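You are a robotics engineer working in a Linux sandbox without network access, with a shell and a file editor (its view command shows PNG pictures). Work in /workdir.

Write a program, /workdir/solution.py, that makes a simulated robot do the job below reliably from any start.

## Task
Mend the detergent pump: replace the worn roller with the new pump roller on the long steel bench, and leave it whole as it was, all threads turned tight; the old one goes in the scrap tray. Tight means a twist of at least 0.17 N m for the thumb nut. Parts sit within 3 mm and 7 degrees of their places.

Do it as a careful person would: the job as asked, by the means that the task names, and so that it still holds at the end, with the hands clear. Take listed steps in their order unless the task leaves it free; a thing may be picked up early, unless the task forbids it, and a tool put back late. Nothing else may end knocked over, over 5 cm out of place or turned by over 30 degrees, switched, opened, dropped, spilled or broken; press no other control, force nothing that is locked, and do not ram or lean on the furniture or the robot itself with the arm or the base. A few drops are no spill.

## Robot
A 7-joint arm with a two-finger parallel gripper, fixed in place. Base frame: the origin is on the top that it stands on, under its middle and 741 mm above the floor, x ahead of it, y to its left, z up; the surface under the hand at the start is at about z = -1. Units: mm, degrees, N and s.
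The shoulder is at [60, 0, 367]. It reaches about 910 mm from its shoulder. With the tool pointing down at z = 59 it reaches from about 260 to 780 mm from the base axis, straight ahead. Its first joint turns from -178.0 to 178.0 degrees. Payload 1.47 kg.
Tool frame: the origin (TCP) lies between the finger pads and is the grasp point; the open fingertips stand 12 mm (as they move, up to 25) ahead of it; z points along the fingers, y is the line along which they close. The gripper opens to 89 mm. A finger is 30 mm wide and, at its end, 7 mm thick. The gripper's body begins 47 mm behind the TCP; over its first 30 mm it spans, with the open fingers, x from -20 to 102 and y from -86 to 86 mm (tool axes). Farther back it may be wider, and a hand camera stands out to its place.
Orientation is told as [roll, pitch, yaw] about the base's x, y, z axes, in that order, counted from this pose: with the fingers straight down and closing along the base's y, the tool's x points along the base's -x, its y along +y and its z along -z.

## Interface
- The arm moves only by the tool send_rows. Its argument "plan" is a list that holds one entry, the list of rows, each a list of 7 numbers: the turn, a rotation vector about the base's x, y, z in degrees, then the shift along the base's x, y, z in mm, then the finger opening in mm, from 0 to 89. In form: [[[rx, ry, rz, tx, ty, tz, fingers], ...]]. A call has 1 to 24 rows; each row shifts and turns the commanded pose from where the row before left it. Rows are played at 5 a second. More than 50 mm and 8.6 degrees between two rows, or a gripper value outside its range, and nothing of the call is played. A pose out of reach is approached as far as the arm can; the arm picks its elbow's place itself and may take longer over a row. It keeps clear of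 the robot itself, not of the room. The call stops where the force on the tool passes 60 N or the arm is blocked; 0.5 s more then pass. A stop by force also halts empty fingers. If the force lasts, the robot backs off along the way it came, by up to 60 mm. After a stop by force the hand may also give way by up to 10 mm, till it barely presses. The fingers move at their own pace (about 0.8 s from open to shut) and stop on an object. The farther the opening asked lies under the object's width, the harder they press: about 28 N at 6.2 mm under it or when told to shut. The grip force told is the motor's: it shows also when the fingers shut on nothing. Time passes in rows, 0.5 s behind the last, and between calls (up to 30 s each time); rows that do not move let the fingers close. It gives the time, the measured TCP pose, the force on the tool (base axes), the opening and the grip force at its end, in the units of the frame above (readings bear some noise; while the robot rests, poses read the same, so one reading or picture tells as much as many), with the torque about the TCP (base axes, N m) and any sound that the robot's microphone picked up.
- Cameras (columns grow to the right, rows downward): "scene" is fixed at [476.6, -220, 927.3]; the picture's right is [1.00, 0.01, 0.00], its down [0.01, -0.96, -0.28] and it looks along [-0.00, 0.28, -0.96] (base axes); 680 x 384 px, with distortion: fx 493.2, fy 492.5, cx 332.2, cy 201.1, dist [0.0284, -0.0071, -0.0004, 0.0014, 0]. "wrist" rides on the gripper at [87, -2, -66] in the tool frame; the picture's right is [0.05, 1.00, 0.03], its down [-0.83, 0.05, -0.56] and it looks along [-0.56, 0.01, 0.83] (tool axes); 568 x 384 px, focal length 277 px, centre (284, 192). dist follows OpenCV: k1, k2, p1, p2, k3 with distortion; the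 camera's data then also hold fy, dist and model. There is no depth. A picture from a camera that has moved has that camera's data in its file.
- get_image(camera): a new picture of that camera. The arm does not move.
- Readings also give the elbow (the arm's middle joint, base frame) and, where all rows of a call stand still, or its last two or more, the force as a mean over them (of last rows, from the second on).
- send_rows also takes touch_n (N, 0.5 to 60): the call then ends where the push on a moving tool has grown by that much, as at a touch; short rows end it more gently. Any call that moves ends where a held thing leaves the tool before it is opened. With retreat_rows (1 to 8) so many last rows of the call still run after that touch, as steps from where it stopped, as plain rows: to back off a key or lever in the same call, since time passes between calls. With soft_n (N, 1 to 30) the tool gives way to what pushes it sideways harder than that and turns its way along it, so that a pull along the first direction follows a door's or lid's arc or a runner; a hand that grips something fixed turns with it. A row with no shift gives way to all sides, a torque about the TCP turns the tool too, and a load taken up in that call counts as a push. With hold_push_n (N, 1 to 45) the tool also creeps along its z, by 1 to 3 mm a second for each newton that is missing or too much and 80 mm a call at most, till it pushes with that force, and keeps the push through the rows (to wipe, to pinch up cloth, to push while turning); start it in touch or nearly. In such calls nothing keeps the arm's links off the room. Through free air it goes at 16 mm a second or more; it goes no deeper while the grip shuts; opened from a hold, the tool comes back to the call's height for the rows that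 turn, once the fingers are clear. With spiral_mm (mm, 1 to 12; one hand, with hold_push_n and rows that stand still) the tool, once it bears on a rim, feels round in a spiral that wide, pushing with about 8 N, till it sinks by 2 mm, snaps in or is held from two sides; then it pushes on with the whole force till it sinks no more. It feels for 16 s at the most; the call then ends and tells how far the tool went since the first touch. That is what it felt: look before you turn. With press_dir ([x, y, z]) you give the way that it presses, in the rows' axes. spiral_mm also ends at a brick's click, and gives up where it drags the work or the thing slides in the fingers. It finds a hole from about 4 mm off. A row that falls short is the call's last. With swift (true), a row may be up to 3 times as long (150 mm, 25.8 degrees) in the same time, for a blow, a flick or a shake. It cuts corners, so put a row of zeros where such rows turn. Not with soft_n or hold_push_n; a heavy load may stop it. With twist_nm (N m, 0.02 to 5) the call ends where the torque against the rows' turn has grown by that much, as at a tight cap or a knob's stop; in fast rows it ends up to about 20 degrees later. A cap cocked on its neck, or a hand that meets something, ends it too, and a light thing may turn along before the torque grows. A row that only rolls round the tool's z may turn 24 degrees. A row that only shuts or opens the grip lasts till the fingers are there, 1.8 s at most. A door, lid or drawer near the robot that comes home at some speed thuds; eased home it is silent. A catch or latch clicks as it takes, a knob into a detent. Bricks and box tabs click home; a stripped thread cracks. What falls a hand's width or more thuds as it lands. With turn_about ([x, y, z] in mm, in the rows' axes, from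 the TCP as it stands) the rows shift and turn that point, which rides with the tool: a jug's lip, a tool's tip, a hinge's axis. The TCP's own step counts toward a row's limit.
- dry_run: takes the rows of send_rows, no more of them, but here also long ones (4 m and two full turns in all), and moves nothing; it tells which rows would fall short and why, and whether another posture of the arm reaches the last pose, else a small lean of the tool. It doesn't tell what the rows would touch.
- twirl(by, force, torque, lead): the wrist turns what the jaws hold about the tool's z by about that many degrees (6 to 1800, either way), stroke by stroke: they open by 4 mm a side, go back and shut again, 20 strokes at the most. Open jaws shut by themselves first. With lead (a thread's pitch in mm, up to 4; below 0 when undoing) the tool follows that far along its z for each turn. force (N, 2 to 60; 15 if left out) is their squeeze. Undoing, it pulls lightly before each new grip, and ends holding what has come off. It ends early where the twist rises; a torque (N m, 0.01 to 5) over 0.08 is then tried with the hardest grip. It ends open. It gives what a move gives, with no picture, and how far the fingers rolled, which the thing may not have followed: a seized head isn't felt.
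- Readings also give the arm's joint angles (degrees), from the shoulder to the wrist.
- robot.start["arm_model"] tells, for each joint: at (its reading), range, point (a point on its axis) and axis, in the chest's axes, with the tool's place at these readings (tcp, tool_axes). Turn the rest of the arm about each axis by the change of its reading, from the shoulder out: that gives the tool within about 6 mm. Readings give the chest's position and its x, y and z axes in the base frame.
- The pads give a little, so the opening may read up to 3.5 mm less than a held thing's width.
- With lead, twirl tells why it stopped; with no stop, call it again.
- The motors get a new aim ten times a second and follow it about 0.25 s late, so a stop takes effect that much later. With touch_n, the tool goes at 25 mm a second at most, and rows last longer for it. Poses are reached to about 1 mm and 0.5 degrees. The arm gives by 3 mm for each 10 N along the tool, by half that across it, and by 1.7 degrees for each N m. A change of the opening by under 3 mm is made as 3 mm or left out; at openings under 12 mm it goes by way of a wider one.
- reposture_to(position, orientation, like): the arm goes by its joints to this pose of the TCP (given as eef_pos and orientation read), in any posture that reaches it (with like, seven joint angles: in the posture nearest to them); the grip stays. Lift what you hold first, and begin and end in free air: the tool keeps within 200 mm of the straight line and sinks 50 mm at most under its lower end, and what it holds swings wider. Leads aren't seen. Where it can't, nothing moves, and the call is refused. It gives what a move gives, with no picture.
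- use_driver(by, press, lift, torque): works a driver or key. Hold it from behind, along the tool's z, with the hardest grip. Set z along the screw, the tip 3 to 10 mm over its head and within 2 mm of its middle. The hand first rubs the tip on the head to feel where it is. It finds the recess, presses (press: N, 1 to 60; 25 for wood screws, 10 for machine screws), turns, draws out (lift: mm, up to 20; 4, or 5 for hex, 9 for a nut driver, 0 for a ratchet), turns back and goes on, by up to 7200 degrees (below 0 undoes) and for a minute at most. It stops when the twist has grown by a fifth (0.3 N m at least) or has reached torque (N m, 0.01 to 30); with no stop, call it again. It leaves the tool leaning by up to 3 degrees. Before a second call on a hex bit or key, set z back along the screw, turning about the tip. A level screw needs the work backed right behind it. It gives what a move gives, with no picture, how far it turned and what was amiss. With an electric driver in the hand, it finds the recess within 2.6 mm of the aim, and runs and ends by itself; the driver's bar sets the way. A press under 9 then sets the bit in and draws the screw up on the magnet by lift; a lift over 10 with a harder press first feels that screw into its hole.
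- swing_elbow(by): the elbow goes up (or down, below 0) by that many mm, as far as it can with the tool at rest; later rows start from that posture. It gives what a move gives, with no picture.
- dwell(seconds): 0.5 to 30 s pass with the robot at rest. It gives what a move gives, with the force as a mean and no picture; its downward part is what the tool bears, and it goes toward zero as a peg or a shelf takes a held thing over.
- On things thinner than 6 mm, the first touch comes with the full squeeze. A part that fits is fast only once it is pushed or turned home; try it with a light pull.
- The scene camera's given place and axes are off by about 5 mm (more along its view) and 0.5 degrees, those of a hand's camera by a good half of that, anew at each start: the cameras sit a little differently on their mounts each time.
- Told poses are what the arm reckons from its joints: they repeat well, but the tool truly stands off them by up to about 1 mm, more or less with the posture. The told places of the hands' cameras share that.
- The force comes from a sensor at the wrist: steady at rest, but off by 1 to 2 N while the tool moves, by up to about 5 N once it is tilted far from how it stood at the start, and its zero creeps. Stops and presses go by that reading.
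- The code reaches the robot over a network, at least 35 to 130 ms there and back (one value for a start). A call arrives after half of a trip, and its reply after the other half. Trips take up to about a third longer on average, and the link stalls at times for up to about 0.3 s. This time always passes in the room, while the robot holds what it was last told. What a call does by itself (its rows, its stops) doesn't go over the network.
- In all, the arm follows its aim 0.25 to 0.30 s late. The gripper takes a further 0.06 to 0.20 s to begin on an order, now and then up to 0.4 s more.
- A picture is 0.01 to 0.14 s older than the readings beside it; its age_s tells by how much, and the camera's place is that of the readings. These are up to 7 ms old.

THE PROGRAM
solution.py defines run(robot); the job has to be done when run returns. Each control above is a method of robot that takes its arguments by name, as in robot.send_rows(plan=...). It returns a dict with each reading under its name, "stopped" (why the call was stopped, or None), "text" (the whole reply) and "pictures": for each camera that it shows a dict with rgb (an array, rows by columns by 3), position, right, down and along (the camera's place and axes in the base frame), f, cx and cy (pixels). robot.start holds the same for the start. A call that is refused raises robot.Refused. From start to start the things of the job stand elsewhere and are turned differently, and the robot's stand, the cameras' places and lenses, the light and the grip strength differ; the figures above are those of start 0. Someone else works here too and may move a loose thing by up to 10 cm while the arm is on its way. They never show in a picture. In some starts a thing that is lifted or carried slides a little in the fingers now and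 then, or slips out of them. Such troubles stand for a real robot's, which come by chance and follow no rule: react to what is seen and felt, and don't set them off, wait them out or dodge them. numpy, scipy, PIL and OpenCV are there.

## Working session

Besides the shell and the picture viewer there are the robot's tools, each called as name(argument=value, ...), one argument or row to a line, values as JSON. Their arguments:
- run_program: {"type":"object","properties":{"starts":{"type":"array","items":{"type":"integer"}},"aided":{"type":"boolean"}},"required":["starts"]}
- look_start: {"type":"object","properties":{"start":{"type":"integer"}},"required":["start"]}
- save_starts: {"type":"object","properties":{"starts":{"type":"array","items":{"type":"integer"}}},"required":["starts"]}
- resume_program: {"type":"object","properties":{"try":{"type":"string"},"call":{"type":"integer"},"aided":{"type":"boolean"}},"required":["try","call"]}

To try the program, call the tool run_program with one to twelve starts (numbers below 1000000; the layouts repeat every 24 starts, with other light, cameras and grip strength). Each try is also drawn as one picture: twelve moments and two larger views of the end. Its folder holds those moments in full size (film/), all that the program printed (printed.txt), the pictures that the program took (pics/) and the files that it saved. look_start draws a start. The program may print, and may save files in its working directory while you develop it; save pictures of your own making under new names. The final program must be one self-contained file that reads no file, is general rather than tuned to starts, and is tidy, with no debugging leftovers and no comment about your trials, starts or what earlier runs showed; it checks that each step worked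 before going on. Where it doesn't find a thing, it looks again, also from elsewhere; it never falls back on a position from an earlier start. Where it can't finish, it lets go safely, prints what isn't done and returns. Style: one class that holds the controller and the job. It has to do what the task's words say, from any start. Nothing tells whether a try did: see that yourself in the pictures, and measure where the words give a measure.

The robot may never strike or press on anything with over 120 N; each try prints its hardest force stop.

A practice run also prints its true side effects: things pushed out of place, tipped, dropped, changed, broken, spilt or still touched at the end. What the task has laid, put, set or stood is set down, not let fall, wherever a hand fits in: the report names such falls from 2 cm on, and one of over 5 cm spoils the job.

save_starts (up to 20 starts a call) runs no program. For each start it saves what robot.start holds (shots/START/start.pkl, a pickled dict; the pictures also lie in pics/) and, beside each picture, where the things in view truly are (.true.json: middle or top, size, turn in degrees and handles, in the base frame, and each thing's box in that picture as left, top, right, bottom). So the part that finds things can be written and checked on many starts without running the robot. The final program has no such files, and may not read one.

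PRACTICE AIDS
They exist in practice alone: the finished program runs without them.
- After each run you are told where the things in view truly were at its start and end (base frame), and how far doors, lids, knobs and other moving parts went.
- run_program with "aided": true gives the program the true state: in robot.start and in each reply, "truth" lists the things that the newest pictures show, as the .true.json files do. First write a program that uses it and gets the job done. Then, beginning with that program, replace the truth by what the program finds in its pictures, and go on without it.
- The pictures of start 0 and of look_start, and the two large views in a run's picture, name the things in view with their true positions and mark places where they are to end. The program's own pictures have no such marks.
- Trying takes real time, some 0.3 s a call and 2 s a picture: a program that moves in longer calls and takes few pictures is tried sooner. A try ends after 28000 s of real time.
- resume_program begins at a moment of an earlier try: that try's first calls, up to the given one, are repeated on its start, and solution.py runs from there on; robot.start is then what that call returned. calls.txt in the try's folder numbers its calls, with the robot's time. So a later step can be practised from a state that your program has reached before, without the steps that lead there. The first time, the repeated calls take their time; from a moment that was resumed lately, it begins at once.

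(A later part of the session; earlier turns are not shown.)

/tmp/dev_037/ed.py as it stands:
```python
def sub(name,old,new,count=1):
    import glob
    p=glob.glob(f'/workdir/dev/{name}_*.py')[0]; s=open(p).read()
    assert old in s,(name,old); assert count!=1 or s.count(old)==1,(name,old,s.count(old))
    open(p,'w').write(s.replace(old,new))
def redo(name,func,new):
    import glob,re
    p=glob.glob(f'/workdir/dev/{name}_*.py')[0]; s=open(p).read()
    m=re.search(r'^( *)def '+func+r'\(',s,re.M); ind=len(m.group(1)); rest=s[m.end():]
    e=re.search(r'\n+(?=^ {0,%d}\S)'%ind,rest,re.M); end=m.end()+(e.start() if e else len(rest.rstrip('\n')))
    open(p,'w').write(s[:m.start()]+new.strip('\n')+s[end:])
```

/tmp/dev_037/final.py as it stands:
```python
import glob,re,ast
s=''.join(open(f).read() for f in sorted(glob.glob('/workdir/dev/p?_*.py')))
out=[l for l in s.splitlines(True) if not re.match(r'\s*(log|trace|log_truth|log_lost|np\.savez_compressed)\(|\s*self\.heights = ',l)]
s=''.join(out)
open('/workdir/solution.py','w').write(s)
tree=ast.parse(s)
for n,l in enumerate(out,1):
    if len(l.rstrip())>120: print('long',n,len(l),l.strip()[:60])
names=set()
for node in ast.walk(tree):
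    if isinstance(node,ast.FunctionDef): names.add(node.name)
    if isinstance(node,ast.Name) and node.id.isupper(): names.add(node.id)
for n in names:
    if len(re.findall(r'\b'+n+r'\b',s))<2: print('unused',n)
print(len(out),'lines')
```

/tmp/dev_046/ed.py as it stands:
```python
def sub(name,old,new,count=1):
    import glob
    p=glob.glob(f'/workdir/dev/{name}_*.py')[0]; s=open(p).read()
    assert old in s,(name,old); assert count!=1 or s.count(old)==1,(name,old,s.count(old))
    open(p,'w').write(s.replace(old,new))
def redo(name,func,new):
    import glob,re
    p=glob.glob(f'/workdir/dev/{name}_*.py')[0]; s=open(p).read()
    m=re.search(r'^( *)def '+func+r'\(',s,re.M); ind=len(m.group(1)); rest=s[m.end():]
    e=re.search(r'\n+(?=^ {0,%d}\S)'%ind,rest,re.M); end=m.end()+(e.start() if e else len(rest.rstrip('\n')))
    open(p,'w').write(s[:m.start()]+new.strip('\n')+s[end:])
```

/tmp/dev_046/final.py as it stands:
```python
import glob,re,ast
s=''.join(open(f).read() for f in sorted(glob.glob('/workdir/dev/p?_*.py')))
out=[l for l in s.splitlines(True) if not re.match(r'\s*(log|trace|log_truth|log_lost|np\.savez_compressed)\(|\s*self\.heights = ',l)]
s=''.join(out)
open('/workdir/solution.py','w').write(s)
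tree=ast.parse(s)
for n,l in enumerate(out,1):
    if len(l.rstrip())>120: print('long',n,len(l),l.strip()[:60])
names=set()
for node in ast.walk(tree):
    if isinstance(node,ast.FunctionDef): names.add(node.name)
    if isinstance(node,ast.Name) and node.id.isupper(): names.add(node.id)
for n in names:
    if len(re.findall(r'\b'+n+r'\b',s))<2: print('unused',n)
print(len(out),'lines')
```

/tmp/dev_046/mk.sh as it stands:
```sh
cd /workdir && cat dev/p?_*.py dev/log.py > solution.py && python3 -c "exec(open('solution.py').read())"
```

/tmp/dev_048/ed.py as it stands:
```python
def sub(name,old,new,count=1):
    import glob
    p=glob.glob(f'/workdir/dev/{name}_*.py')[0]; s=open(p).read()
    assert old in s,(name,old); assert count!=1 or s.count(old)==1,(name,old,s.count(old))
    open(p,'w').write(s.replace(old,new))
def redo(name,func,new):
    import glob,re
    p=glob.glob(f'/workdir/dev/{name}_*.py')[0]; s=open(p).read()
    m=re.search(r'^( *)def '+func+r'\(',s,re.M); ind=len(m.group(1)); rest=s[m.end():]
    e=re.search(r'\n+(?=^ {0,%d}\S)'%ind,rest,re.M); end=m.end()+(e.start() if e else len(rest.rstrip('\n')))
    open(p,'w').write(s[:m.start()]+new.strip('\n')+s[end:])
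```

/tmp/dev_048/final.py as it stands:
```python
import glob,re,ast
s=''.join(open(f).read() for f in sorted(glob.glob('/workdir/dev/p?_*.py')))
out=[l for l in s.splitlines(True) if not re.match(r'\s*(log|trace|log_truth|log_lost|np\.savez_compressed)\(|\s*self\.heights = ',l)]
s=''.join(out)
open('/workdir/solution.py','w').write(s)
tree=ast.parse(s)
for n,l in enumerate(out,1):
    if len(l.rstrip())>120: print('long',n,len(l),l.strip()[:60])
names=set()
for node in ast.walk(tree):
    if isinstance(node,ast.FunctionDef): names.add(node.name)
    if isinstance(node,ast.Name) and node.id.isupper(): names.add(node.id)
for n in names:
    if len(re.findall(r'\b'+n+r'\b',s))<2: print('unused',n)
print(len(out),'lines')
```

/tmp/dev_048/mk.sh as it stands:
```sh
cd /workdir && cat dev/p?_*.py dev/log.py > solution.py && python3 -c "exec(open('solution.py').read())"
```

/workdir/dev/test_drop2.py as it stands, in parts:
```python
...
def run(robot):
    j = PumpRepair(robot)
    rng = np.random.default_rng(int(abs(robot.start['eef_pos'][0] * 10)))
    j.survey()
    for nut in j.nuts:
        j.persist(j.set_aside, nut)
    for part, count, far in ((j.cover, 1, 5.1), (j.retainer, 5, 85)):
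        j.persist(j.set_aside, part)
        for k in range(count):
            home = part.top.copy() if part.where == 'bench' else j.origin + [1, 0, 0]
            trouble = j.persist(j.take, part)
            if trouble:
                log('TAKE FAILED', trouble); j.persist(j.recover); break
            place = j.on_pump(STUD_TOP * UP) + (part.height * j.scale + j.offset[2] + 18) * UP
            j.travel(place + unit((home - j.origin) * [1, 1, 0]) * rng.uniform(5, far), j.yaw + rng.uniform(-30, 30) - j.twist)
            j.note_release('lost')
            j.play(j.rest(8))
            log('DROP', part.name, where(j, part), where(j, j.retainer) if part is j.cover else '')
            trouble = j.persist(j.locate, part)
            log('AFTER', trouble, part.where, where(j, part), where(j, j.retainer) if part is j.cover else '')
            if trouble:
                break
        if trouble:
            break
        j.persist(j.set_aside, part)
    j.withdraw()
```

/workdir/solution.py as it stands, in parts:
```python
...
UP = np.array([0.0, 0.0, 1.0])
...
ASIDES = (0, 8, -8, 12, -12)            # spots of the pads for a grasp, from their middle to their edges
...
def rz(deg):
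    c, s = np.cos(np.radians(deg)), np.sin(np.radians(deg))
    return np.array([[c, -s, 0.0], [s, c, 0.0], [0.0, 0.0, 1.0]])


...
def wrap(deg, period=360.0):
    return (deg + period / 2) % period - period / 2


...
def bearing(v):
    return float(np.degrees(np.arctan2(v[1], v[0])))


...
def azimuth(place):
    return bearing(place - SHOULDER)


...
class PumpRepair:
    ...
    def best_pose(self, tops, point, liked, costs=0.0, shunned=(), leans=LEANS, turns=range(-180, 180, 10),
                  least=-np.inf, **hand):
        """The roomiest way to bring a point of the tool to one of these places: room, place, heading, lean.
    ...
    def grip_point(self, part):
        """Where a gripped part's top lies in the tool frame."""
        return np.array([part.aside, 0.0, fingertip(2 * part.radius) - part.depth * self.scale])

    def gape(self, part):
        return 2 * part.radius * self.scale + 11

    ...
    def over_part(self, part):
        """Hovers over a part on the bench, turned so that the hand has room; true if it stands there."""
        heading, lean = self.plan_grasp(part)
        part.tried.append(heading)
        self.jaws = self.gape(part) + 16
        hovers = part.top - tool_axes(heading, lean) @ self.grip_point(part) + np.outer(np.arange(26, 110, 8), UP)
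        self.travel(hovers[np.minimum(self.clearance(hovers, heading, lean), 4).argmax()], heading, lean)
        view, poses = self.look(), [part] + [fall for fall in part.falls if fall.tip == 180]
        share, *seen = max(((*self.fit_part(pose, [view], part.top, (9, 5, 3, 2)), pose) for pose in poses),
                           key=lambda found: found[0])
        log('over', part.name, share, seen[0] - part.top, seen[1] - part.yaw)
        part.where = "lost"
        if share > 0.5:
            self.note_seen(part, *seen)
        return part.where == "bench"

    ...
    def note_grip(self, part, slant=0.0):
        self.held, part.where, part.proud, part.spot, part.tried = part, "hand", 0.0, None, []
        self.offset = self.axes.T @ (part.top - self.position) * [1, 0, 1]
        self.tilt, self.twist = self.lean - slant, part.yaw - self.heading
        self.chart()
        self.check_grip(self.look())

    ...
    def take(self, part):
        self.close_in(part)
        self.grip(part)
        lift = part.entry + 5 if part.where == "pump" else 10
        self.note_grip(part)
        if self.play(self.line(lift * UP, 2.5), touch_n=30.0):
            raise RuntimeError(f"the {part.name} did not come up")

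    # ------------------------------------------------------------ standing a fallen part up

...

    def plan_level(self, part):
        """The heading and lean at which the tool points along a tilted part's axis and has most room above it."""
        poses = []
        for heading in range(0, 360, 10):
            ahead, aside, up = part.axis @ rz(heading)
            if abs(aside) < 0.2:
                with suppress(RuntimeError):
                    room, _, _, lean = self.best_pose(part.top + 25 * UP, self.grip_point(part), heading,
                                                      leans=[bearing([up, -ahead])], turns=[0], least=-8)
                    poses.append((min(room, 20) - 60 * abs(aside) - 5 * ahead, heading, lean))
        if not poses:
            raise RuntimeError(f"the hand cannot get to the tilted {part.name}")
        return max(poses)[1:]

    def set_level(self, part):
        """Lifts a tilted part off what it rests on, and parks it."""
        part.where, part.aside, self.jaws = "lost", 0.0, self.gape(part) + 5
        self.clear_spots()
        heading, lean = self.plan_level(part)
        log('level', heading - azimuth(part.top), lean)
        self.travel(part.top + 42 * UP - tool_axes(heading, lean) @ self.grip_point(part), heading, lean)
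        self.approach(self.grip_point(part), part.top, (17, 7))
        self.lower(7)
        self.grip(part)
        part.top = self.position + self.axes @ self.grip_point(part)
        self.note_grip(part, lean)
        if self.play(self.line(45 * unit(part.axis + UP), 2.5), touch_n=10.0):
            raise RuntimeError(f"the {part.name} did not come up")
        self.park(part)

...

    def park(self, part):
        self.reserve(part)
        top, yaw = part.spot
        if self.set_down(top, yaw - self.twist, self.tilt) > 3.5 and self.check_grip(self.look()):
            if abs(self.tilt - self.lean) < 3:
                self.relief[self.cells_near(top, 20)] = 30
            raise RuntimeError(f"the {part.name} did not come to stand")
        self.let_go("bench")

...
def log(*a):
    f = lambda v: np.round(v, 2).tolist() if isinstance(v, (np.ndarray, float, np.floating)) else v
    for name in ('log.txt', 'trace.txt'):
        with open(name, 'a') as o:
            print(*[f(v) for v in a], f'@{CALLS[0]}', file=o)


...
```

run_program(
  starts=[0,5,7,13,21],
  aided=true,
)

```text
start 0: the program ran to its end; ended at 923 s after 345 calls; force stops 0; side effects: none; picture: runs/056_start0/film.png
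truly, at the start (base frame, mm): pump roller middle [280.0, 119.0, 10.0], turned 138.0 degrees; pump roller middle [493.0, 58.0, 56.0], turned -22.0 degrees; pump roller middle [487.0, 97.0, 56.0], turned -22.0 degrees; roller retainer middle [481.0, 81.0, 76.0], turned -22.0 degrees; pump cover middle [479.0, 76.0, 75.0], turned -22.0 degrees; thumb nut middle [424.0, 98.0, 102.0], turned 1.0 degrees; thumb nut middle [534.0, 54.0, 102.0], turned 7.0 degrees; worn roller middle [456.0, 73.0, 56.0], turned -22.0 degrees; scrap tray top [629.0, 10.0, 3.0], turned -10.0 degrees
truly, at the end (base frame, mm): pump roller middle [280.0, 119.0, 10.0], turned 138.0 degrees; pump roller middle [493.0, 58.0, 56.0], turned -22.0 degrees; pump roller middle [487.0, 97.0, 56.0], turned -22.0 degrees; roller retainer middle [395.0, -14.0, 7.0], turned 92.0 degrees; pump cover middle [535.0, -92.0, 33.0], turned -22.0 degrees; thumb nut middle [607.0, 124.0, 8.0], turned -131.0 degrees; thumb nut middle [439.0, -28.0, 8.0], turned 139.0 degrees; worn roller middle [456.0, 73.0, 56.0], turned -22.0 degrees; scrap tray top [629.0, 10.0, 3.0], turned -10.0 degrees; leaflet middle [541.0, 307.0, 131.0], turned -14.0 degrees; detergent pump middle [475.0, 66.0, 49.0], turned -22.0 degrees; pivot pin middle [280.0, 246.0, 5.0], turned -104.0 degrees; draw lever middle [202.0, 217.0, 31.0], turned -11.0 degrees; draw lever middle [241.0, 302.0, 31.0], turned -4.0 degrees; draw lever middle [210.0, 385.0, 31.0], turned 19.0 degrees; scrap tray middle [629.0, 10.0, 13.0], turned -10.0 degrees
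truly, parts that move: pizza box left front ear turns from 90 (shut) to 0 (open) degrees: 0 at the start, 0 to 0 on the way, 0 at the end; pizza box left side turns from 90 (shut) to 0 (open) degrees: 0 at the start, 0 to 0 on the way, 0 at the end; pizza box left back ear turns from 90 (shut) to 0 (open) degrees: 0 at the start, 0 to 0 on the way, 0 at the end; pizza box left lid wing turns from 90 (shut) to 0 (open) degrees: 0 at the start, 0 to 0 on the way, 0 at the end; pizza box lid turns from 90 (shut) to 0 (open) degrees: 0 at the start, 0 to 0 on the way, 0 at the end; pizza box front wall turns from 90 (shut) to 0 (open) degrees: -0 at the start, -0 to -0 on the way, -0 at the end; pizza box wall top turns from 90 (shut) to 0 (open) degrees: 0 at the start, 0 to 0 on the way, 0 at the end; pizza box inner wall turns from 90 (shut) to 0 (open) degrees: 0 at the start, 0 to 0 on the way, 0 at the end

start 5: the program ran to its end; ended at 688 s after 335 calls; force stops 0; side effects: none; picture: runs/056_start5/film.png
truly, at the start (base frame, mm): pump roller middle [299.0, -552.0, 51.0], turned -73.0 degrees; pump roller middle [311.0, -591.0, 51.0], turned -73.0 degrees; pump roller middle [236.0, -408.0, 3.0], turned 74.0 degrees; roller retainer middle [322.0, -566.0, 71.0], turned -73.0 degrees; pump cover middle [316.0, -568.0, 70.0], turned -73.0 degrees; thumb nut middle [299.0, -509.0, 99.0], turned -128.0 degrees; thumb nut middle [334.0, -627.0, 98.0], turned -73.0 degrees; worn roller middle [339.0, -561.0, 51.0], turned -73.0 degrees; scrap tray top [261.0, -721.0, -5.0], turned -96.0 degrees; kitchen roll middle [45.0, -432.0, 106.0], turned -136.0 degrees; dish soap bottle middle [34.0, -595.0, 121.0], turned -59.0 degrees
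truly, at the end (base frame, mm): pump roller middle [299.0, -551.0, 51.0], turned -74.0 degrees; pump roller middle [311.0, -592.0, 51.0], turned -75.0 degrees; pump roller middle [236.0, -408.0, 3.0], turned 74.0 degrees; roller retainer middle [308.0, -572.0, 57.0], turned -141.0 degrees; pump cover middle [163.0, -503.0, 26.0], turned -133.0 degrees; thumb nut middle [341.0, -439.0, 1.0], turned -101.0 degrees; thumb nut middle [157.0, -608.0, 1.0], turned -151.0 degrees; worn roller middle [339.0, -561.0, 51.0], turned -75.0 degrees; scrap tray top [261.0, -721.0, -5.0], turned -96.0 degrees; kitchen roll middle [45.0, -432.0, 106.0], turned -136.0 degrees; dish soap bottle middle [34.0, -595.0, 121.0], turned -59.0 degrees; detergent pump middle [306.0, -571.0, 43.0], turned -73.0 degrees; scrap tray middle [261.0, -721.0, 5.0], turned -96.0 degrees; leaflet middle [513.0, -526.0, 124.0], turned -78.0 degrees; pivot pin middle [327.0, -312.0, -2.0], turned -171.0 degrees; draw lever middle [268.0, -272.0, 23.0], turned -78.0 degrees
truly, parts that move: pizza box left back ear turns from 90 (shut) to 0 (open) degrees: 0 at the start, 0 to 0 on the way, 0 at the end; pizza box left lid wing turns from 90 (shut) to 0 (open) degrees: 0 at the start, 0 to 0 on the way, 0 at the end; pizza box left side turns from 90 (shut) to 0 (open) degrees: 0 at the start, 0 to 0 on the way, 0 at the end; pizza box left front ear turns from 90 (shut) to 0 (open) degrees: 0 at the start, 0 to 0 on the way, 0 at the end

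start 7: the program ran to its end; ended at 883 s after 489 calls; force stops 0; side effects: none; picture: runs/056_start7/film.png
truly, at the start (base frame, mm): pump roller middle [516.0, -336.0, 49.0], turned -65.0 degrees; pump roller middle [288.0, -305.0, 3.0], turned 138.0 degrees; pump roller middle [556.0, -340.0, 49.0], turned -65.0 degrees; roller retainer middle [540.0, -347.0, 69.0], turned -65.0 degrees; pump cover middle [535.0, -350.0, 68.0], turned -65.0 degrees; thumb nut middle [509.0, -295.0, 96.0], turned 138.0 degrees; thumb nut middle [560.0, -404.0, 96.0], turned -168.0 degrees; worn roller middle [533.0, -373.0, 49.0], turned -65.0 degrees; scrap tray top [624.0, -483.0, -5.0], turned 54.0 degrees; detergent pump middle [525.0, -354.0, 42.0], turned -65.0 degrees; draw lever middle [390.0, -108.0, 23.0], turned -68.0 degrees
truly, at the end (base frame, mm): pump roller middle [515.0, -336.0, 49.0], turned -65.0 degrees; pump roller middle [288.0, -305.0, 3.0], turned 138.0 degrees; pump roller middle [556.0, -340.0, 49.0], turned -65.0 degrees; roller retainer middle [500.0, -516.0, -1.0], turned -65.0 degrees; pump cover middle [325.0, -438.0, 25.0], turned -105.0 degrees; thumb nut middle [431.0, -470.0, 1.0], turned 117.0 degrees; thumb nut middle [423.0, -390.0, 1.0], turned 68.0 degrees; worn roller middle [533.0, -373.0, 49.0], turned -65.0 degrees; scrap tray top [624.0, -483.0, -5.0], turned 54.0 degrees; detergent pump middle [525.0, -354.0, 42.0], turned -65.0 degrees; scrap tray middle [624.0, -483.0, 5.0], turned 54.0 degrees; pizza box left side middle [630.0, -631.0, -8.0], turned to 0.0 degrees (shut 90.0, open 0.0); pizza box left front ear middle [548.0, -703.0, -8.0], turned to 0.0 degrees (shut 90.0, open 0.0);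 pizza box left back ear middle [711.0, -560.0, -8.0], turned to 0.0 degrees (shut 90.0, open 0.0); pizza box middle [698.0, -708.0, -8.0], turned -49.0 degrees
truly, parts that move: pizza box left back ear turns from 90 (shut) to 0 (open) degrees: 0 at the start, 0 to 0 on the way, 0 at the end; pizza box left side turns from 90 (shut) to 0 (open) degrees: 0 at the start, 0 to 0 on the way, 0 at the end; pizza box left lid wing turns from 90 (shut) to 0 (open) degrees: 0 at the start, 0 to 0 on the way, 0 at the end; pizza box left front ear turns from 90 (shut) to 0 (open) degrees: 0 at the start, 0 to 0 on the way, 0 at the end; pizza box front wall turns from 90 (shut) to 0 (open) degrees: -0 at the start, -0 to -0 on the way, -0 at the end; pizza box wall top turns from 90 (shut) to 0 (open) degrees: 0 at the start, 0 to 0 on the way, 0 at the end; pizza box inner wall turns from 90 (shut) to 0 (open) degrees: 0 at the start, 0 to 0 on the way, 0 at the end; pizza box back wall turns from 90 (shut) to 0 (open) degrees: -0 at the start, -0 to -0 on the way, -0 at the end

start 13: the program ran to its end; ended at 563 s after 330 calls; force stops 0; side effects: none; picture: runs/056_start13/film.png
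truly, at the start (base frame, mm): pump roller middle [220.0, 470.0, 48.0], turned 52.0 degrees; pump roller middle [152.0, 293.0, 4.0], turned -73.0 degrees; pump roller middle [206.0, 506.0, 48.0], turned 52.0 degrees; roller retainer middle [219.0, 496.0, 67.0], turned 52.0 degrees; pump cover middle [223.0, 492.0, 66.0], turned 52.0 degrees; thumb nut middle [188.0, 447.0, 93.0], turned -22.0 degrees; thumb nut middle [259.0, 538.0, 92.0], turned 52.0 degrees; worn roller middle [244.0, 501.0, 48.0], turned 52.0 degrees; scrap tray top [302.0, 624.0, -3.0], turned 40.0 degrees; carbon cartridge middle [336.0, 306.0, 106.0], turned -121.0 degrees; pizza box left front ear middle [562.0, 521.0, -6.0], turned to 0.0 degrees (shut 90.0, open 0.0); detergent pump middle [231.0, 486.0, 41.0], turned 52.0 degrees; pizza box left side middle [486.0, 599.0, -6.0], turned to 0.0 degrees (shut 90.0, open 0.0)
truly, at the end (base frame, mm): pump roller middle [220.0, 470.0, 48.0], turned 51.0 degrees; pump roller middle [152.0, 293.0, 4.0], turned -73.0 degrees; pump roller middle [206.0, 506.0, 48.0], turned 52.0 degrees; roller retainer middle [169.0, 478.0, 46.0], turned 27.0 degrees; pump cover middle [367.0, 427.0, 26.0], turned 42.0 degrees; thumb nut middle [384.0, 541.0, 2.0], turned -110.0 degrees; thumb nut middle [216.0, 332.0, 2.0], turned -139.0 degrees; worn roller middle [244.0, 500.0, 48.0], turned 52.0 degrees; scrap tray top [302.0, 624.0, -3.0], turned 40.0 degrees; detergent pump middle [231.0, 486.0, 41.0], turned 52.0 degrees; leaflet middle [62.0, 663.0, 125.0], turned 44.0 degrees; carbon cartridge middle [336.0, 306.0, 106.0], turned -121.0 degrees; pivot pin middle [-53.0, 433.0, -1.0], turned -44.0 degrees; scrap tray middle [302.0, 624.0, 7.0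], turned 40.0 degrees; draw lever middle [-40.0, 325.0, 25.0], turned 39.0 degrees; draw lever middle [-79.0, 377.0, 25.0], turned 44.0 degrees
truly, parts that move: pizza box left front ear turns from 90 (shut) to 0 (open) degrees: 0 at the start, 0 to 0 on the way, 0 at the end; pizza box left side turns from 90 (shut) to 0 (open) degrees: 0 at the start, 0 to 0 on the way, 0 at the end; pizza box left back ear turns from 90 (shut) to 0 (open) degrees: 0 at the start, 0 to 0 on the way, 0 at the end; pizza box left lid wing turns from 90 (shut) to 0 (open) degrees: 0 at the start, 0 to 0 on the way, 0 at the end; pizza box front wall turns from 90 (shut) to 0 (open) degrees: -0 at the start, -0 to -0 on the way, -0 at the end; pizza box wall top turns from 90 (shut) to 0 (open) degrees: 0 at the start, 0 to 0 on the way, 0 at the end

start 21: the program ran to its end; ended at 561 s after 347 calls; force stops 0; side effects: none; picture: runs/056_start21/film.png
truly, at the start (base frame, mm): pump roller middle [136.0, 292.0, 10.0], turned -85.0 degrees; pump roller middle [185.0, 480.0, 55.0], turned 46.0 degrees; pump roller middle [146.0, 490.0, 55.0], turned 46.0 degrees; roller retainer middle [159.0, 478.0, 75.0], turned 46.0 degrees; pump cover middle [163.0, 474.0, 74.0], turned 46.0 degrees; thumb nut middle [122.0, 431.0, 100.0], turned 46.0 degrees; thumb nut middle [204.0, 517.0, 100.0], turned 46.0 degrees; worn roller middle [157.0, 452.0, 55.0], turned 46.0 degrees; scrap tray top [296.0, 551.0, 2.0], turned -104.0 degrees; carbon cartridge middle [290.0, 273.0, 111.0], turned -143.0 degrees; detergent pump middle [170.0, 467.0, 48.0], turned 46.0 degrees; tumbler middle [408.0, 387.0, 44.0], turned -148.0 degrees; scrap tray middle [296.0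, 551.0, 12.0], turned -104.0 degrees; pizza box left side middle [407.0, 604.0, 0.0], turned to 0.0 degrees (shut 90.0, open 0.0); leaflet middle [6.0, 602.0, 131.0], turned 50.0 degrees; pizza box left front ear middle [490.0, 533.0, 0.0], turned to 0.0 degrees (shut 90.0, open 0.0)
truly, at the end (base frame, mm): pump roller middle [136.0, 292.0, 10.0], turned -85.0 degrees; pump roller middle [185.0, 480.0, 55.0], turned 46.0 degrees; pump roller middle [147.0, 490.0, 55.0], turned 46.0 degrees; roller retainer middle [211.0, 496.0, 55.0], turned 66.0 degrees; pump cover middle [242.0, 363.0, 32.0], turned 46.0 degrees; thumb nut middle [51.0, 402.0, 8.0], turned -31.0 degrees; thumb nut middle [308.0, 450.0, 8.0], turned -65.0 degrees; worn roller middle [157.0, 451.0, 55.0], turned 46.0 degrees; scrap tray top [296.0, 551.0, 2.0], turned -104.0 degrees; detergent pump middle [171.0, 467.0, 48.0], turned 46.0 degrees; carbon cartridge middle [290.0, 273.0, 111.0], turned -143.0 degrees; scrap tray middle [296.0, 551.0, 12.0], turned -104.0 degrees; leaflet middle [6.0, 602.0, 131.0], turned 50.0 degrees; tumbler middle [408.0, 387.0, 44.0], turned -148.0 degrees; pizza box left back ear middle [326.0, 675.0, 0.0], turned to 0.0 degrees (shut 90.0, open 0.0); pizza box left side middle [407.0, 604.0, 0.0], turned to 0.0 degrees (shut 90.0, open 0.0)
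truly, parts that move: pizza box left side turns from 90 (shut) to 0 (open) degrees: 0 at the start, 0 to 0 on the way, 0 at the end; pizza box left front ear turns from 90 (shut) to 0 (open) degrees: 0 at the start, 0 to 0 on the way, 0 at the end; pizza box left back ear turns from 90 (shut) to 0 (open) degrees: 0 at the start, 0 to 0 on the way, 0 at the end; pizza box left lid wing turns from 90 (shut) to 0 (open) degrees: 0 at the start, 0 to 0 on the way, 0 at the end; pizza box back wall turns from 90 (shut) to 0 (open) degrees: -0 at the start, -0 to -0 on the way, -0 at the end
```

```bash
cd /workdir && cp /tmp/solution_053.py solution.py; for s in 0 5 7 13 21; do echo == $s; grep "^DROP\|^AFTER\|^MISHAP\|^level\|^TAKE\|^seen cover\|^seen ret" runs/056_start$s/log.txt | cut -c1-120; grep "^tilted" runs/056_start$s/log.txt | awk '{print $6}' | sort -r | head -6 | tr '\n' ' '; echo; done
```

```text
== 0
DROP cover [((0, 0, 75), 0, 23)] [((0, 5, 76), 0, 0)] @189
level 89.87 0.92 @203
AFTER None bench [((114, -134, 33), 0, 0)] [] @223
DROP retainer [((-43, -114, 7), 132, 114)]  @260
MISHAP locate the retainer was not found [363.9, 131.5, 334.5] 26.0 @283
MISHAP locate the retainer was not found [385.5, 152.5, 334.9] 26.0 @312
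MISHAP locate the retainer was not found [386.1, 152.0, 335.2] 26.0 @342
AFTER the retainer was not found lost [((-44, -114, 7), 132, 114)]  @344
0.87 0.65 0.65 0.63 0.62 0.6 
== 5
DROP cover [((-3, -2, 91), 5, -6)] [((0, 5, 79), 0, 0)] @205
level 96.12 4.33 @219
AFTER None bench [((-105, -128, 34), 0, -60)] [((0, 5, 79), 0, 0)] @241
DROP retainer [((2, -9, 65), 68, -68)]  @278
MISHAP locate the hand cannot get to the tilted retainer [222.8, -645.7, 335.1] 26.4 @299
MISHAP locate the hand cannot get to the tilted retainer [219.4, -646.8, 334.9] 31.6 @317
MISHAP locate the hand cannot get to the tilted retainer [189.3, -543.0, 335.1] 31.6 @332
AFTER the hand cannot get to the tilted retainer lost [((1, -9, 65), 68, -68)]  @334
0.82 0.77 0.76 0.73 0.72 0.45 
== 7
DROP cover [((0, 0, 76), 0, -24)] [((0, 6, 77), 0, 0)] @179
level 86.35 0.64 @193
AFTER None bench [((-7, -226, 33), 0, -40)] [((0, 6, 77), 0, 0)] @213
DROP retainer [((49, -33, 50), 0, -17)]  @250
level 111.68 0.55 @260
AFTER None bench [((155, -92, 7), 0, -59)]  @279
DROP retainer [((67, -39, 50), 0, 15)]  @297
level 102.94 0.13 @307
AFTER None bench [((145, -98, 7), 0, 120)]  @328
DROP retainer [((49, -38, 50), 0, 127)]  @346
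level 281.55 0.29 @356
AFTER None bench [((133, -102, 7), 0, 121)]  @377
DROP retainer [((-3, -1, 77), 0, 88)]  @395
level 66.6 0.6 @419
AFTER None bench [((130, -107, 7), 0, 80)]  @438
DROP retainer [((43, -41, 50), 0, 118)]  @456
level 101.72 0.51 @466
AFTER None bench [((136, -101, 7), 0, 0)]  @487
0.96 0.95 0.95 0.92 0.86 0.81 
== 13
DROP cover [((0, 0, 72), 0, -25)] [((0, 5, 73), 0, 0)] @217
level 88.3 0.88 @231
AFTER None bench [((38, -153, 32), 0, -10)] [((1, 5, 73), 0, 0)] @251
DROP retainer [((-43, 34, 52), 19, -25)]  @288
MISHAP locate the hand cannot get to the tilted retainer [186.8, 482.2, 334.8] 25.7 @298
MISHAP locate the hand cannot get to the tilted retainer [169.6, 473.7, 334.9] 30.4 @310
level -57.02 17.4 @322
MISHAP locate something is in the way [164.2, 471.9, 93.0] 30.4 @326
AFTER something is in the way lost [((-43, 34, 52), 19, -25)]  @328
0.91 0.91 0.83 0.82 0.38 0.36 
== 21
DROP cover [((1, 0, 75), 0, 16)] [((0, 5, 76), 0, 0)] @216
level 82.43 0.25 @230
AFTER None bench [((-23, -133, 33), 0, 0)] [((0, 6, 76), 0, 0)] @250
DROP retainer [((0, 6, 76), 0, 0)]  @287
AFTER None pump [((0, 5, 76), 0, 0)]  @293
DROP retainer [((49, -18, 56), 17, 20)]  @310
MISHAP locate the hand cannot get to the tilted retainer [193.6, 484.8, 334.7] 26.0 @320
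MISHAP locate the hand cannot get to the tilted retainer [218.4, 493.3, 335.1] 30.7 @332
MISHAP locate the hand cannot get to the tilted retainer [218.2, 493.4, 334.9] 30.7 @344
AFTER the hand cannot get to the tilted retainer lost [((49, -18, 56), 17, 20)]  @346
0.88 0.85 0.85 0.82 0.39 
```

```bash
cd /workdir && cat > /tmp/e3.py <<'EOF'
exec(open('/workdir/dev/ed.py').read())
redo('p9','plan_level','''
    def plan_level(self, part):
        """An untried heading at which the tool can lean along a tilted part's axis, with most room above it."""
        poses = []
        for heading, part.aside in product(range(0, 360, 10), ASIDES[:3]):
            ahead, across, up = part.axis @ rz(heading)
            if abs(across) < 0.35 and all(abs(wrap(heading - other, 180)) > 15 for other in part.tried):
                with suppress(RuntimeError):
                    room, _, _, lean = self.best_pose(part.top + 25 * UP, self.grip_point(part), heading,
                                                      leans=[bearing([up, -ahead])], turns=[0], least=-15)
                    merit = min(room, 20) - 25 * abs(across) - 5 * ahead - 0.3 * abs(part.aside)
                    poses.append((merit, part.aside, heading, lean))
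        if not poses:
            raise RuntimeError(f"the hand cannot get to the tilted {part.name}")
        _, part.aside, *grasp = max(poses)
        return grasp
''')
sub('p9','''        for heading, part.aside in product(range(0, 360, 10), ASIDES[:3]):
            ahead, across, up = part.axis @ rz(heading)
''','''        for heading, aside in product(range(0, 360, 10), ASIDES[:3]):
            part.aside = aside
            ahead, across, up = part.axis @ rz(heading)
''')
sub('p9','''        part.where, part.aside, self.jaws = "lost", 0.0, self.gape(part) + 5
''','''        part.where, self.jaws = "lost", self.gape(part)
''')
sub('p9','''        log('level', heading - azimuth(part.top), lean)
''','''        part.tried.append(heading)
        log('level', heading - azimuth(part.top), lean, part.aside, part.axis @ rz(heading))
''')
sub('p9','''        part.top = self.position + self.axes @ self.grip_point(part)
        self.note_grip(part, lean)''','''        self.note_grip(part, lean)''')
EOF
python3 /tmp/e3.py && sh dev/mk.sh && cat dev/test_drop2.py >> solution.py && sed -i 's/rng.uniform(5, far)/rng.uniform(0, far)/; s/(j.retainer, 5, 85)/(j.retainer, 3, 85)/' solution.py && python3 -c "exec(open('solution.py').read())" && echo ok
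```

```text
ok
```

run_program(
  starts=[13,21,10],
  aided=true,
)

```text
start 13: the program ran to its end; ended at 689 s after 391 calls; force stops 0; side effects: none; picture: runs/057_start13/film.png
truly, at the start (base frame, mm): pump roller middle [220.0, 470.0, 48.0], turned 52.0 degrees; pump roller middle [152.0, 293.0, 4.0], turned -73.0 degrees; pump roller middle [206.0, 506.0, 48.0], turned 52.0 degrees; roller retainer middle [219.0, 496.0, 67.0], turned 52.0 degrees; pump cover middle [223.0, 492.0, 66.0], turned 52.0 degrees; thumb nut middle [188.0, 447.0, 93.0], turned -22.0 degrees; thumb nut middle [259.0, 538.0, 92.0], turned 52.0 degrees; worn roller middle [244.0, 501.0, 48.0], turned 52.0 degrees; scrap tray top [302.0, 624.0, -3.0], turned 40.0 degrees; carbon cartridge middle [336.0, 306.0, 106.0], turned -121.0 degrees; pizza box left front ear middle [562.0, 521.0, -6.0], turned to 0.0 degrees (shut 90.0, open 0.0); detergent pump middle [231.0, 486.0, 41.0], turned 52.0 degrees; pizza box left side middle [486.0, 599.0, -6.0], turned to 0.0 degrees (shut 90.0, open 0.0)
truly, at the end (base frame, mm): pump roller middle [220.0, 471.0, 48.0], turned 52.0 degrees; pump roller middle [152.0, 293.0, 4.0], turned -73.0 degrees; pump roller middle [206.0, 506.0, 48.0], turned 52.0 degrees; roller retainer middle [195.0, 478.0, 52.0], turned 59.0 degrees; pump cover middle [367.0, 428.0, 26.0], turned 32.0 degrees; thumb nut middle [87.0, 461.0, 2.0], turned -106.0 degrees; thumb nut middle [384.0, 541.0, 2.0], turned -131.0 degrees; worn roller middle [244.0, 501.0, 48.0], turned 52.0 degrees; scrap tray top [302.0, 624.0, -3.0], turned 40.0 degrees; carbon cartridge middle [336.0, 306.0, 106.0], turned -121.0 degrees; detergent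 pump middle [231.0, 486.0, 41.0], turned 52.0 degrees; scrap tray middle [302.0, 624.0, 7.0], turned 40.0 degrees; leaflet middle [62.0, 663.0, 125.0], turned 44.0 degrees; pivot pin middle [-53.0, 433.0, -1.0], turned -44.0 degrees; draw lever middle [-40.0, 325.0, 25.0], turned 39.0 degrees
truly, parts that move: pizza box left front ear turns from 90 (shut) to 0 (open) degrees: 0 at the start, 0 to 0 on the way, 0 at the end; pizza box left side turns from 90 (shut) to 0 (open) degrees: 0 at the start, 0 to 0 on the way, 0 at the end; pizza box left back ear turns from 90 (shut) to 0 (open) degrees: 0 at the start, 0 to 0 on the way, 0 at the end; pizza box left lid wing turns from 90 (shut) to 0 (open) degrees: 0 at the start, 0 to 0 on the way, 0 at the end; pizza box front wall turns from 90 (shut) to 0 (open) degrees: -0 at the start, -0 to -0 on the way, -0 at the end; pizza box back wall turns from 90 (shut) to 0 (open) degrees: -0 at the start, -0 to -0 on the way, -0 at the end

start 21: the program ran to its end; ended at 1124 s after 424 calls; force stops 0; side effects: none; picture: runs/057_start21/film.png
truly, at the start (base frame, mm): pump roller middle [136.0, 292.0, 10.0], turned -85.0 degrees; pump roller middle [185.0, 480.0, 55.0], turned 46.0 degrees; pump roller middle [146.0, 490.0, 55.0], turned 46.0 degrees; roller retainer middle [159.0, 478.0, 75.0], turned 46.0 degrees; pump cover middle [163.0, 474.0, 74.0], turned 46.0 degrees; thumb nut middle [122.0, 431.0, 100.0], turned 46.0 degrees; thumb nut middle [204.0, 517.0, 100.0], turned 46.0 degrees; worn roller middle [157.0, 452.0, 55.0], turned 46.0 degrees; scrap tray top [296.0, 551.0, 2.0], turned -104.0 degrees; carbon cartridge middle [290.0, 273.0, 111.0], turned -143.0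 degrees; detergent pump middle [170.0, 467.0, 48.0], turned 46.0 degrees; tumbler middle [408.0, 387.0, 44.0], turned -148.0 degrees; scrap tray middle [296.0, 551.0, 12.0], turned -104.0 degrees; pizza box left side middle [407.0, 604.0, 0.0], turned to 0.0 degrees (shut 90.0, open 0.0); leaflet middle [6.0, 602.0, 131.0], turned 50.0 degrees; pizza box left front ear middle [490.0, 533.0, 0.0], turned to 0.0 degrees (shut 90.0, open 0.0)
truly, at the end (base frame, mm): pump roller middle [136.0, 292.0, 10.0], turned -85.0 degrees; pump roller middle [185.0, 480.0, 55.0], turned 46.0 degrees; pump roller middle [146.0, 490.0, 55.0], turned 46.0 degrees; roller retainer middle [161.0, 504.0, 52.0], turned 86.0 degrees; pump cover middle [267.0, 385.0, 32.0], turned 46.0 degrees; thumb nut middle [43.0, 411.0, 8.0], turned -42.0 degrees; thumb nut middle [99.0, 354.0, 8.0], turned -77.0 degrees; worn roller middle [157.0, 452.0, 55.0], turned 46.0 degrees; scrap tray top [296.0, 551.0, 2.0], turned -104.0 degrees; leaflet middle [6.0, 602.0, 131.0], turned 50.0 degrees; detergent pump middle [170.0, 467.0, 48.0], turned 46.0 degrees; pivot pin middle [-97.0, 365.0, 5.0], turned -37.0 degrees; carbon cartridge middle [290.0, 273.0, 111.0], turned -143.0 degrees; draw lever middle [-85.0, 286.0, 30.0], turned 56.0 degrees; draw lever middle [-148.0, 336.0, 30.0], turned 59.0 degrees; draw lever middle [-217.0, 396.0, 30.0], turned 34.0 degrees
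truly, parts that move: pizza box left side turns from 90 (shut) to 0 (open) degrees: 0 at the start, 0 to 0 on the way, 0 at the end; pizza box left front ear turns from 90 (shut) to 0 (open) degrees: 0 at the start, 0 to 0 on the way, 0 at the end; pizza box left back ear turns from 90 (shut) to 0 (open) degrees: 0 at the start, 0 to 0 on the way, 0 at the end; pizza box left lid wing turns from 90 (shut) to 0 (open) degrees: 0 at the start, 0 to 0 on the way, 0 at the end; pizza box back wall turns from 90 (shut) to 0 (open) degrees: -0 at the start, -0 to -0 on the way, -0 at the end; pizza box lid turns from 90 (shut) to 0 (open) degrees: 0 at the start, 0 to 0 on the way, 0 at the end; pizza box lid flap turns from 90 (shut) to 0 (open) degrees: 0 at the start, 0 to 0 on the way, 0 at the end

start 10: the program ran to its end; ended at 660 s after 401 calls; force stops 0; side effects: none; picture: runs/057_start10/film.png
truly, at the start (base frame, mm): pump roller middle [212.0, 457.0, 50.0], turned 50.0 degrees; pump roller middle [114.0, 370.0, 2.0], turned -103.0 degrees; pump roller middle [198.0, 496.0, 50.0], turned 50.0 degrees; roller retainer middle [211.0, 485.0, 70.0], turned 50.0 degrees; pump cover middle [216.0, 481.0, 69.0], turned 50.0 degrees; thumb nut middle [177.0, 434.0, 98.0], turned -33.0 degrees; thumb nut middle [255.0, 528.0, 98.0], turned 34.0 degrees; worn roller middle [238.0, 489.0, 50.0], turned 50.0 degrees; scrap tray top [262.0, 625.0, -6.0], turned 71.0 degrees; carbon cartridge middle [298.0, 283.0, 103.0], turned -17.0 degrees; pizza box left front ear middle [538.0, 534.0, -8.0], turned to 0.0 degrees (shut 90.0, open 0.0); detergent pump middle [224.0, 474.0, 42.0], turned 50.0 degrees
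truly, at the end (base frame, mm): pump roller middle [211.0, 457.0, 50.0], turned 50.0 degrees; pump roller middle [114.0, 370.0, 2.0], turned -103.0 degrees; pump roller middle [196.0, 496.0, 50.0], turned 58.0 degrees; roller retainer middle [86.0, 448.0, -1.0], turned -3.0 degrees; pump cover middle [309.0, 393.0, 26.0], turned -150.0 degrees; thumb nut middle [390.0, 465.0, 0.0], turned 85.0 degrees; thumb nut middle [359.0, 538.0, 0.0], turned 147.0 degrees; worn roller middle [238.0, 489.0, 50.0], turned 50.0 degrees; scrap tray top [262.0, 625.0, -6.0], turned 71.0 degrees; leaflet middle [30.0, 644.0, 123.0], turned 47.0 degrees; detergent pump middle [223.0, 474.0, 42.0], turned 50.0 degrees; pivot pin middle [-31.0, 375.0, -3.0], turned -40.0 degrees; carbon cartridge middle [298.0, 283.0, 103.0], turned -17.0 degrees; draw lever middle [-15.0, 291.0, 22.0], turned 77.0 degrees; draw lever middle [-94.0, 367.0, 22.0], turned 66.0 degrees; scrap tray middle [262.0, 625.0, 4.0], turned 71.0 degrees
truly, parts that move: pizza box left front ear turns from 90 (shut) to 0 (open) degrees: 0 at the start, 0 to 0 on the way, 0 at the end; pizza box left side turns from 90 (shut) to 0 (open) degrees: 0 at the start, 0 to 0 on the way, 0 at the end; pizza box left back ear turns from 90 (shut) to 0 (open) degrees: 0 at the start, 0 to 0 on the way, 0 at the end; pizza box left lid wing turns from 90 (shut) to 0 (open) degrees: 0 at the start, 0 to 0 on the way, 0 at the end
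```

```bash
cd /workdir && cp /tmp/solution_053.py solution.py; for s in 13 21 10; do echo == $s; grep "^DROP\|^AFTER\|^MISHAP\|^level\|^TAKE\|^seen cover\|^seen ret" runs/057_start$s/log.txt | cut -c1-120; grep "^tilted" runs/057_start$s/log.txt | awk '{print $6}' | sort -r | head -6 | tr '\n' ' '; echo; done
```

```text
== 13
DROP cover [((1, 0, 72), 0, -26)] [((0, 5, 73), 0, 0)] @216
level 68.36 1.04 0 [-0.02, 0.0, 1.0] @230
AFTER None bench [((38, -153, 32), 0, -20)] [((1, 5, 73), 0, 0)] @250
DROP retainer [((-40, -29, 54), 18, -14)]  @287
level 20.77 15.15 8 [-0.26, -0.18, 0.95] @297
AFTER None bench [((-116, 13, 7), 0, -12)]  @317
DROP retainer [((-27, 13, 58), 46, 7)]  @336
MISHAP locate the hand cannot get to the tilted retainer [209.7, 477.8, 335.4] 25.7 @346
MISHAP locate the hand cannot get to the tilted retainer [192.6, 473.5, 334.6] 25.7 @358
MISHAP locate the hand cannot get to the tilted retainer [260.2, 374.9, 335.7] 25.7 @373
MISHAP locate the hand cannot get to the tilted retainer [260.7, 375.4, 334.9] 25.7 @388
AFTER the hand cannot get to the tilted retainer lost [((-27, 13, 58), 46, 7)]  @390
0.88 0.86 0.78 0.75 0.74 0.73 
== 21
DROP cover [((0, 0, 75), 0, 18)] [((0, 6, 76), 0, 0)] @216
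level 82.4 0.34 0 [-0.01, 0.0, 1.0] @230
AFTER None bench [((8, -136, 33), 0, 0)] [((0, 6, 76), 0, 0)] @250
DROP retainer [((0, 5, 76), 0, 0)]  @287
AFTER None pump [((0, 5, 76), 0, 0)]  @293
DROP retainer [((21, 22, 53), 127, 40)]  @310
MISHAP locate the retainer was not found [80.8, 440.9, 335.7] 26.0 @332
MISHAP locate the retainer was not found [56.8, 416.9, 335.8] 26.0 @362
MISHAP locate the retainer was not found [57.5, 418.5, 335.3] 26.0 @391
MISHAP locate the retainer was not found [56.1, 418.5, 334.7] 26.0 @421
AFTER the retainer was not found lost [((20, 22, 53), 127, 40)]  @423
0.85 0.51 0.5 0.49 0.47 0.46 
== 10
DROP cover [((0, -1, 77), 0, 29)] [((0, 5, 78), 0, 0)] @201
level -12.19 0.63 0 [-0.01, -0.0, 1.0] @215
AFTER None bench [((-6, -128, 34), 0, 160)] [((0, 6, 78), 0, 0)] @235
DROP retainer [((-59, -30, 50), 0, -19)]  @272
level 39.26 -0.01 8 [0.0, -0.01, 1.0] @282
AFTER None bench [((-102, 86, 7), 0, -71)]  @300
DROP retainer [((-17, 14, 67), 41, 38)]  @320
MISHAP locate the hand cannot get to the tilted retainer [269.0, 379.0, 334.4] 26.4 @337
level 245.82 34.64 -8 [-0.55, 0.27, 0.79] @349
MISHAP locate the retainer did not come to stand [78.3, 437.3, 32.5] 16.8 @367
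MISHAP locate the retainer did not come to stand [74.8, 434.3, 28.8] 16.4 @378
MISHAP locate the retainer did not come to stand [75.8, 434.7, 27.0] 16.4 @392
AFTER the retainer did not come to stand hand [((-105, 77, 11), 8, -54)]  @394
0.96 0.86 0.81 0.79 0.38 0.31 
```

```bash
cd /workdir && grep "^seat retainer" runs/057_start10/log.txt | tail -3; cat > /tmp/e4.py <<'EOF'
exec(open('/workdir/dev/ed.py').read())
sub('p9','''    def park(self, part):
''','''    def park(self, part, leeway=3.5):
''')
sub('p9','self.tilt) > 3.5 and self.check_grip','self.tilt) > leeway and self.check_grip')
sub('p9','''            raise RuntimeError(f"the {part.name} did not come up")
        self.park(part)
''','''            raise RuntimeError(f"the {part.name} did not come up")
        self.park(part, 12.0)
''')
EOF
python3 /tmp/e4.py && python3 dev/final.py && diff /tmp/solution_053.py solution.py; python3 -m pyflakes solution.py 2>&1 | head; md5sum solution.py
```

```text
seat retainer [0.46, 2.23, 4.65] @365
seat retainer [-1.9, -0.73, 5.11] @376
seat retainer [-0.13, 0.34, 4.28] @390
unused __init__
1742 lines
49c49
< SEEN = 0.65                             # the share of an outline that has to show in a search
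---
> SEEN, SEEN_TILTED = 0.65, 0.73          # the share of an outline that has to show in a search
465c465
<     where is "pump" (proud of its seat by that much), "hand", "bench", "tray", "toppled" or "lost".
---
>     where is "pump" (proud of its seat by that much), "hand", "bench", "tray", "toppled", "tilted" or "lost".
470c470
<         where="pump", proud=0.0, aside=0.0, top=None, yaw=0.0, fall=None, spot=None, tried=[])
---
>         where="pump", proud=0.0, aside=0.0, top=None, yaw=0.0, axis=UP, fall=None, spot=None, tried=[])
568a569,583
> def colour_lumps(views, colour, foot, half, radius):
>     """Places above and round foot where all views show a lump of that colour and size, the clearest first."""
>     grid = np.array([ground_grid(foot, half, 4.0, foot[2] + level) for level in range(4, 150, 4)])
>     layers = []
>     for view in views:
>         size = radius * view["focal"][0] / np.linalg.norm(foot + 70 * UP - view["eye"])
>         image, pixels = colour_maps(view)[colour], project(view, grid)
>         lumps = cv2.GaussianBlur(image, (0, 0), 0.6 * size) - cv2.GaussianBlur(image, (0, 0), 2 * size)
>         layers.append(np.ma.array(sample(lumps, pixels), mask=~in_sight(view, pixels)))
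>     layers = np.ma.stack(layers)
>     score = (layers.min(0) + layers.mean(0)).filled(0) * (layers.count(0) > 1)
>     peaks = np.argwhere((score == ndimage.maximum_filter(score, (15, 7, 7))) & (score > 0.1))
>     return [grid[tuple(peak)] for peak in sorted(peaks, key=lambda peak: -score[tuple(peak)])]
> 
> 
1113a1129,1146
>     def fit_tilted(self, part, views, top):
>         """Fits a part near a place at any height and tilt: how well the pictures bear it out, its top, yaw and axis."""
>         def axes(x):
>             return rotation([*x[3:5], 0]) @ rz(x[5])
> 
>         def scene(x):
>             return [(view, placed(part.outline, view, x[:3], axes(x), self.scale)) for view in views]
> 
>         def best(guesses):
>             return max((fit(scene, guess, [5, 5, 8, 8, 8, 8], (6, 4, 2)) for guess in guesses),
>                        key=lambda found: sum(found[1]))
> 
>         x = np.array([*top, 0, 0, part.yaw])
>         for _ in range(2):
>             x, _ = best([*x[:3], *tilt * rz(way)[0, :2], x[5]] for tilt in (10, 25, 40) for way in range(0, 360, 45))
>             x, shares = best([*x[:5], x[5] + turn] for turn in range(0, part.period, 10))
>         return agreed(shares), x[:3], x[5], axes(x)[:, 2]
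> 
1151a1185,1196
>     def see_tilted(self, part, views, centre):
>         """Searches the pictures for a wide part that has landed askew on something."""
>         if part.falls or len(views) < 3:
>             return False
>         lumps = colour_lumps(views, part.colour, np.append(centre[:2], self.origin[2]), 160, part.radius)
>         for top in [lump + 8 * UP for lump in lumps if not self.occupied(part, lump + 8 * UP)][:4]:
>             share, *pose = self.fit_tilted(part, views, top)
>             if share > SEEN_TILTED:
>                 part.where, part.top, part.yaw, part.axis = "tilted", *pose
>                 return True
>         return False
> 
1176c1221,1224
<         """Finds a part that is lost, on its seat if it was last near it, and stands it up if it has toppled."""
---
>         """Finds a part that is lost, on its seat if it was last near it, and stands it up if it is not upright."""
>         def seen(views):
>             return self.see_part(part, views, centre, 280) or self.see_tilted(part, views, centre)
> 
1179a1228,1229
>             elif part.where == "tilted":
>                 self.set_level(part)
1186c1236
<                 self.search(lambda views: self.see_part(part, views, centre, 280), centre, part.name)
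---
>                 self.search(seen, centre, part.name)
1289c1339
<     def note_grip(self, part):
---
>     def note_grip(self, part, slant=0.0):
1292c1342
<         self.tilt, self.twist = self.lean, part.yaw - self.heading
---
>         self.tilt, self.twist = self.lean - slant, part.yaw - self.heading
1324c1374
<     # ------------------------------------------------------------ standing a toppled part up
---
>     # ------------------------------------------------------------ standing a fallen part up
1383a1434,1465
>     def plan_level(self, part):
>         """An untried heading at which the tool can lean along a tilted part's axis, with most room above it."""
>         poses = []
>         for heading, aside in product(range(0, 360, 10), ASIDES[:3]):
>             part.aside = aside
>             ahead, across, up = part.axis @ rz(heading)
>             if abs(across) < 0.35 and all(abs(wrap(heading - other, 180)) > 15 for other in part.tried):
>                 with suppress(RuntimeError):
>                     room, _, _, lean = self.best_pose(part.top + 25 * UP, self.grip_point(part), heading,
>                                                       leans=[bearing([up, -ahead])], turns=[0], least=-15)
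>                     merit = min(room, 20) - 25 * abs(across) - 5 * ahead - 0.3 * abs(part.aside)
>                     poses.append((merit, part.aside, heading, lean))
>         if not poses:
>             raise RuntimeError(f"the hand cannot get to the tilted {part.name}")
>         _, part.aside, *grasp = max(poses)
>         return grasp
> 
>     def set_level(self, part):
>         """Lifts a tilted part off what it rests on, and parks it."""
>         part.where, self.jaws = "lost", self.gape(part)
>         self.clear_spots()
>         heading, lean = self.plan_level(part)
>         part.tried.append(heading)
>         self.travel(part.top + 42 * UP - tool_axes(heading, lean) @ self.grip_point(part), heading, lean)
>         self.approach(self.grip_point(part), part.top, (17, 7))
>         self.lower(7)
>         self.grip(part)
>         self.note_grip(part, lean)
>         if self.play(self.line(45 * unit(part.axis + UP), 2.5), touch_n=10.0):
>             raise RuntimeError(f"the {part.name} did not come up")
>         self.park(part, 12.0)
> 
1410c1492
<     def park(self, part):
---
>     def park(self, part, leeway=3.5):
1413c1495
<         if self.set_down(top, yaw - self.twist, self.tilt) > 3.5 and self.check_grip(self.look()):
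---
>         if self.set_down(top, yaw - self.twist, self.tilt) > leeway and self.check_grip(self.look()):
python3.13: No module named pyflakes
9e651dff962f8ddf3605d9ef1d098997  solution.py
```

```bash
cd /workdir && cp solution.py /tmp/solution_058.py && rm -rf /tmp/dev_058 && mkdir /tmp/dev_058 && cp dev/p?_*.py /tmp/dev_058/ && ls runs | grep -E "start1200(01|06|08|09|11|12|15|16|19|20|22|23)$"
```

```text
(no output)
```

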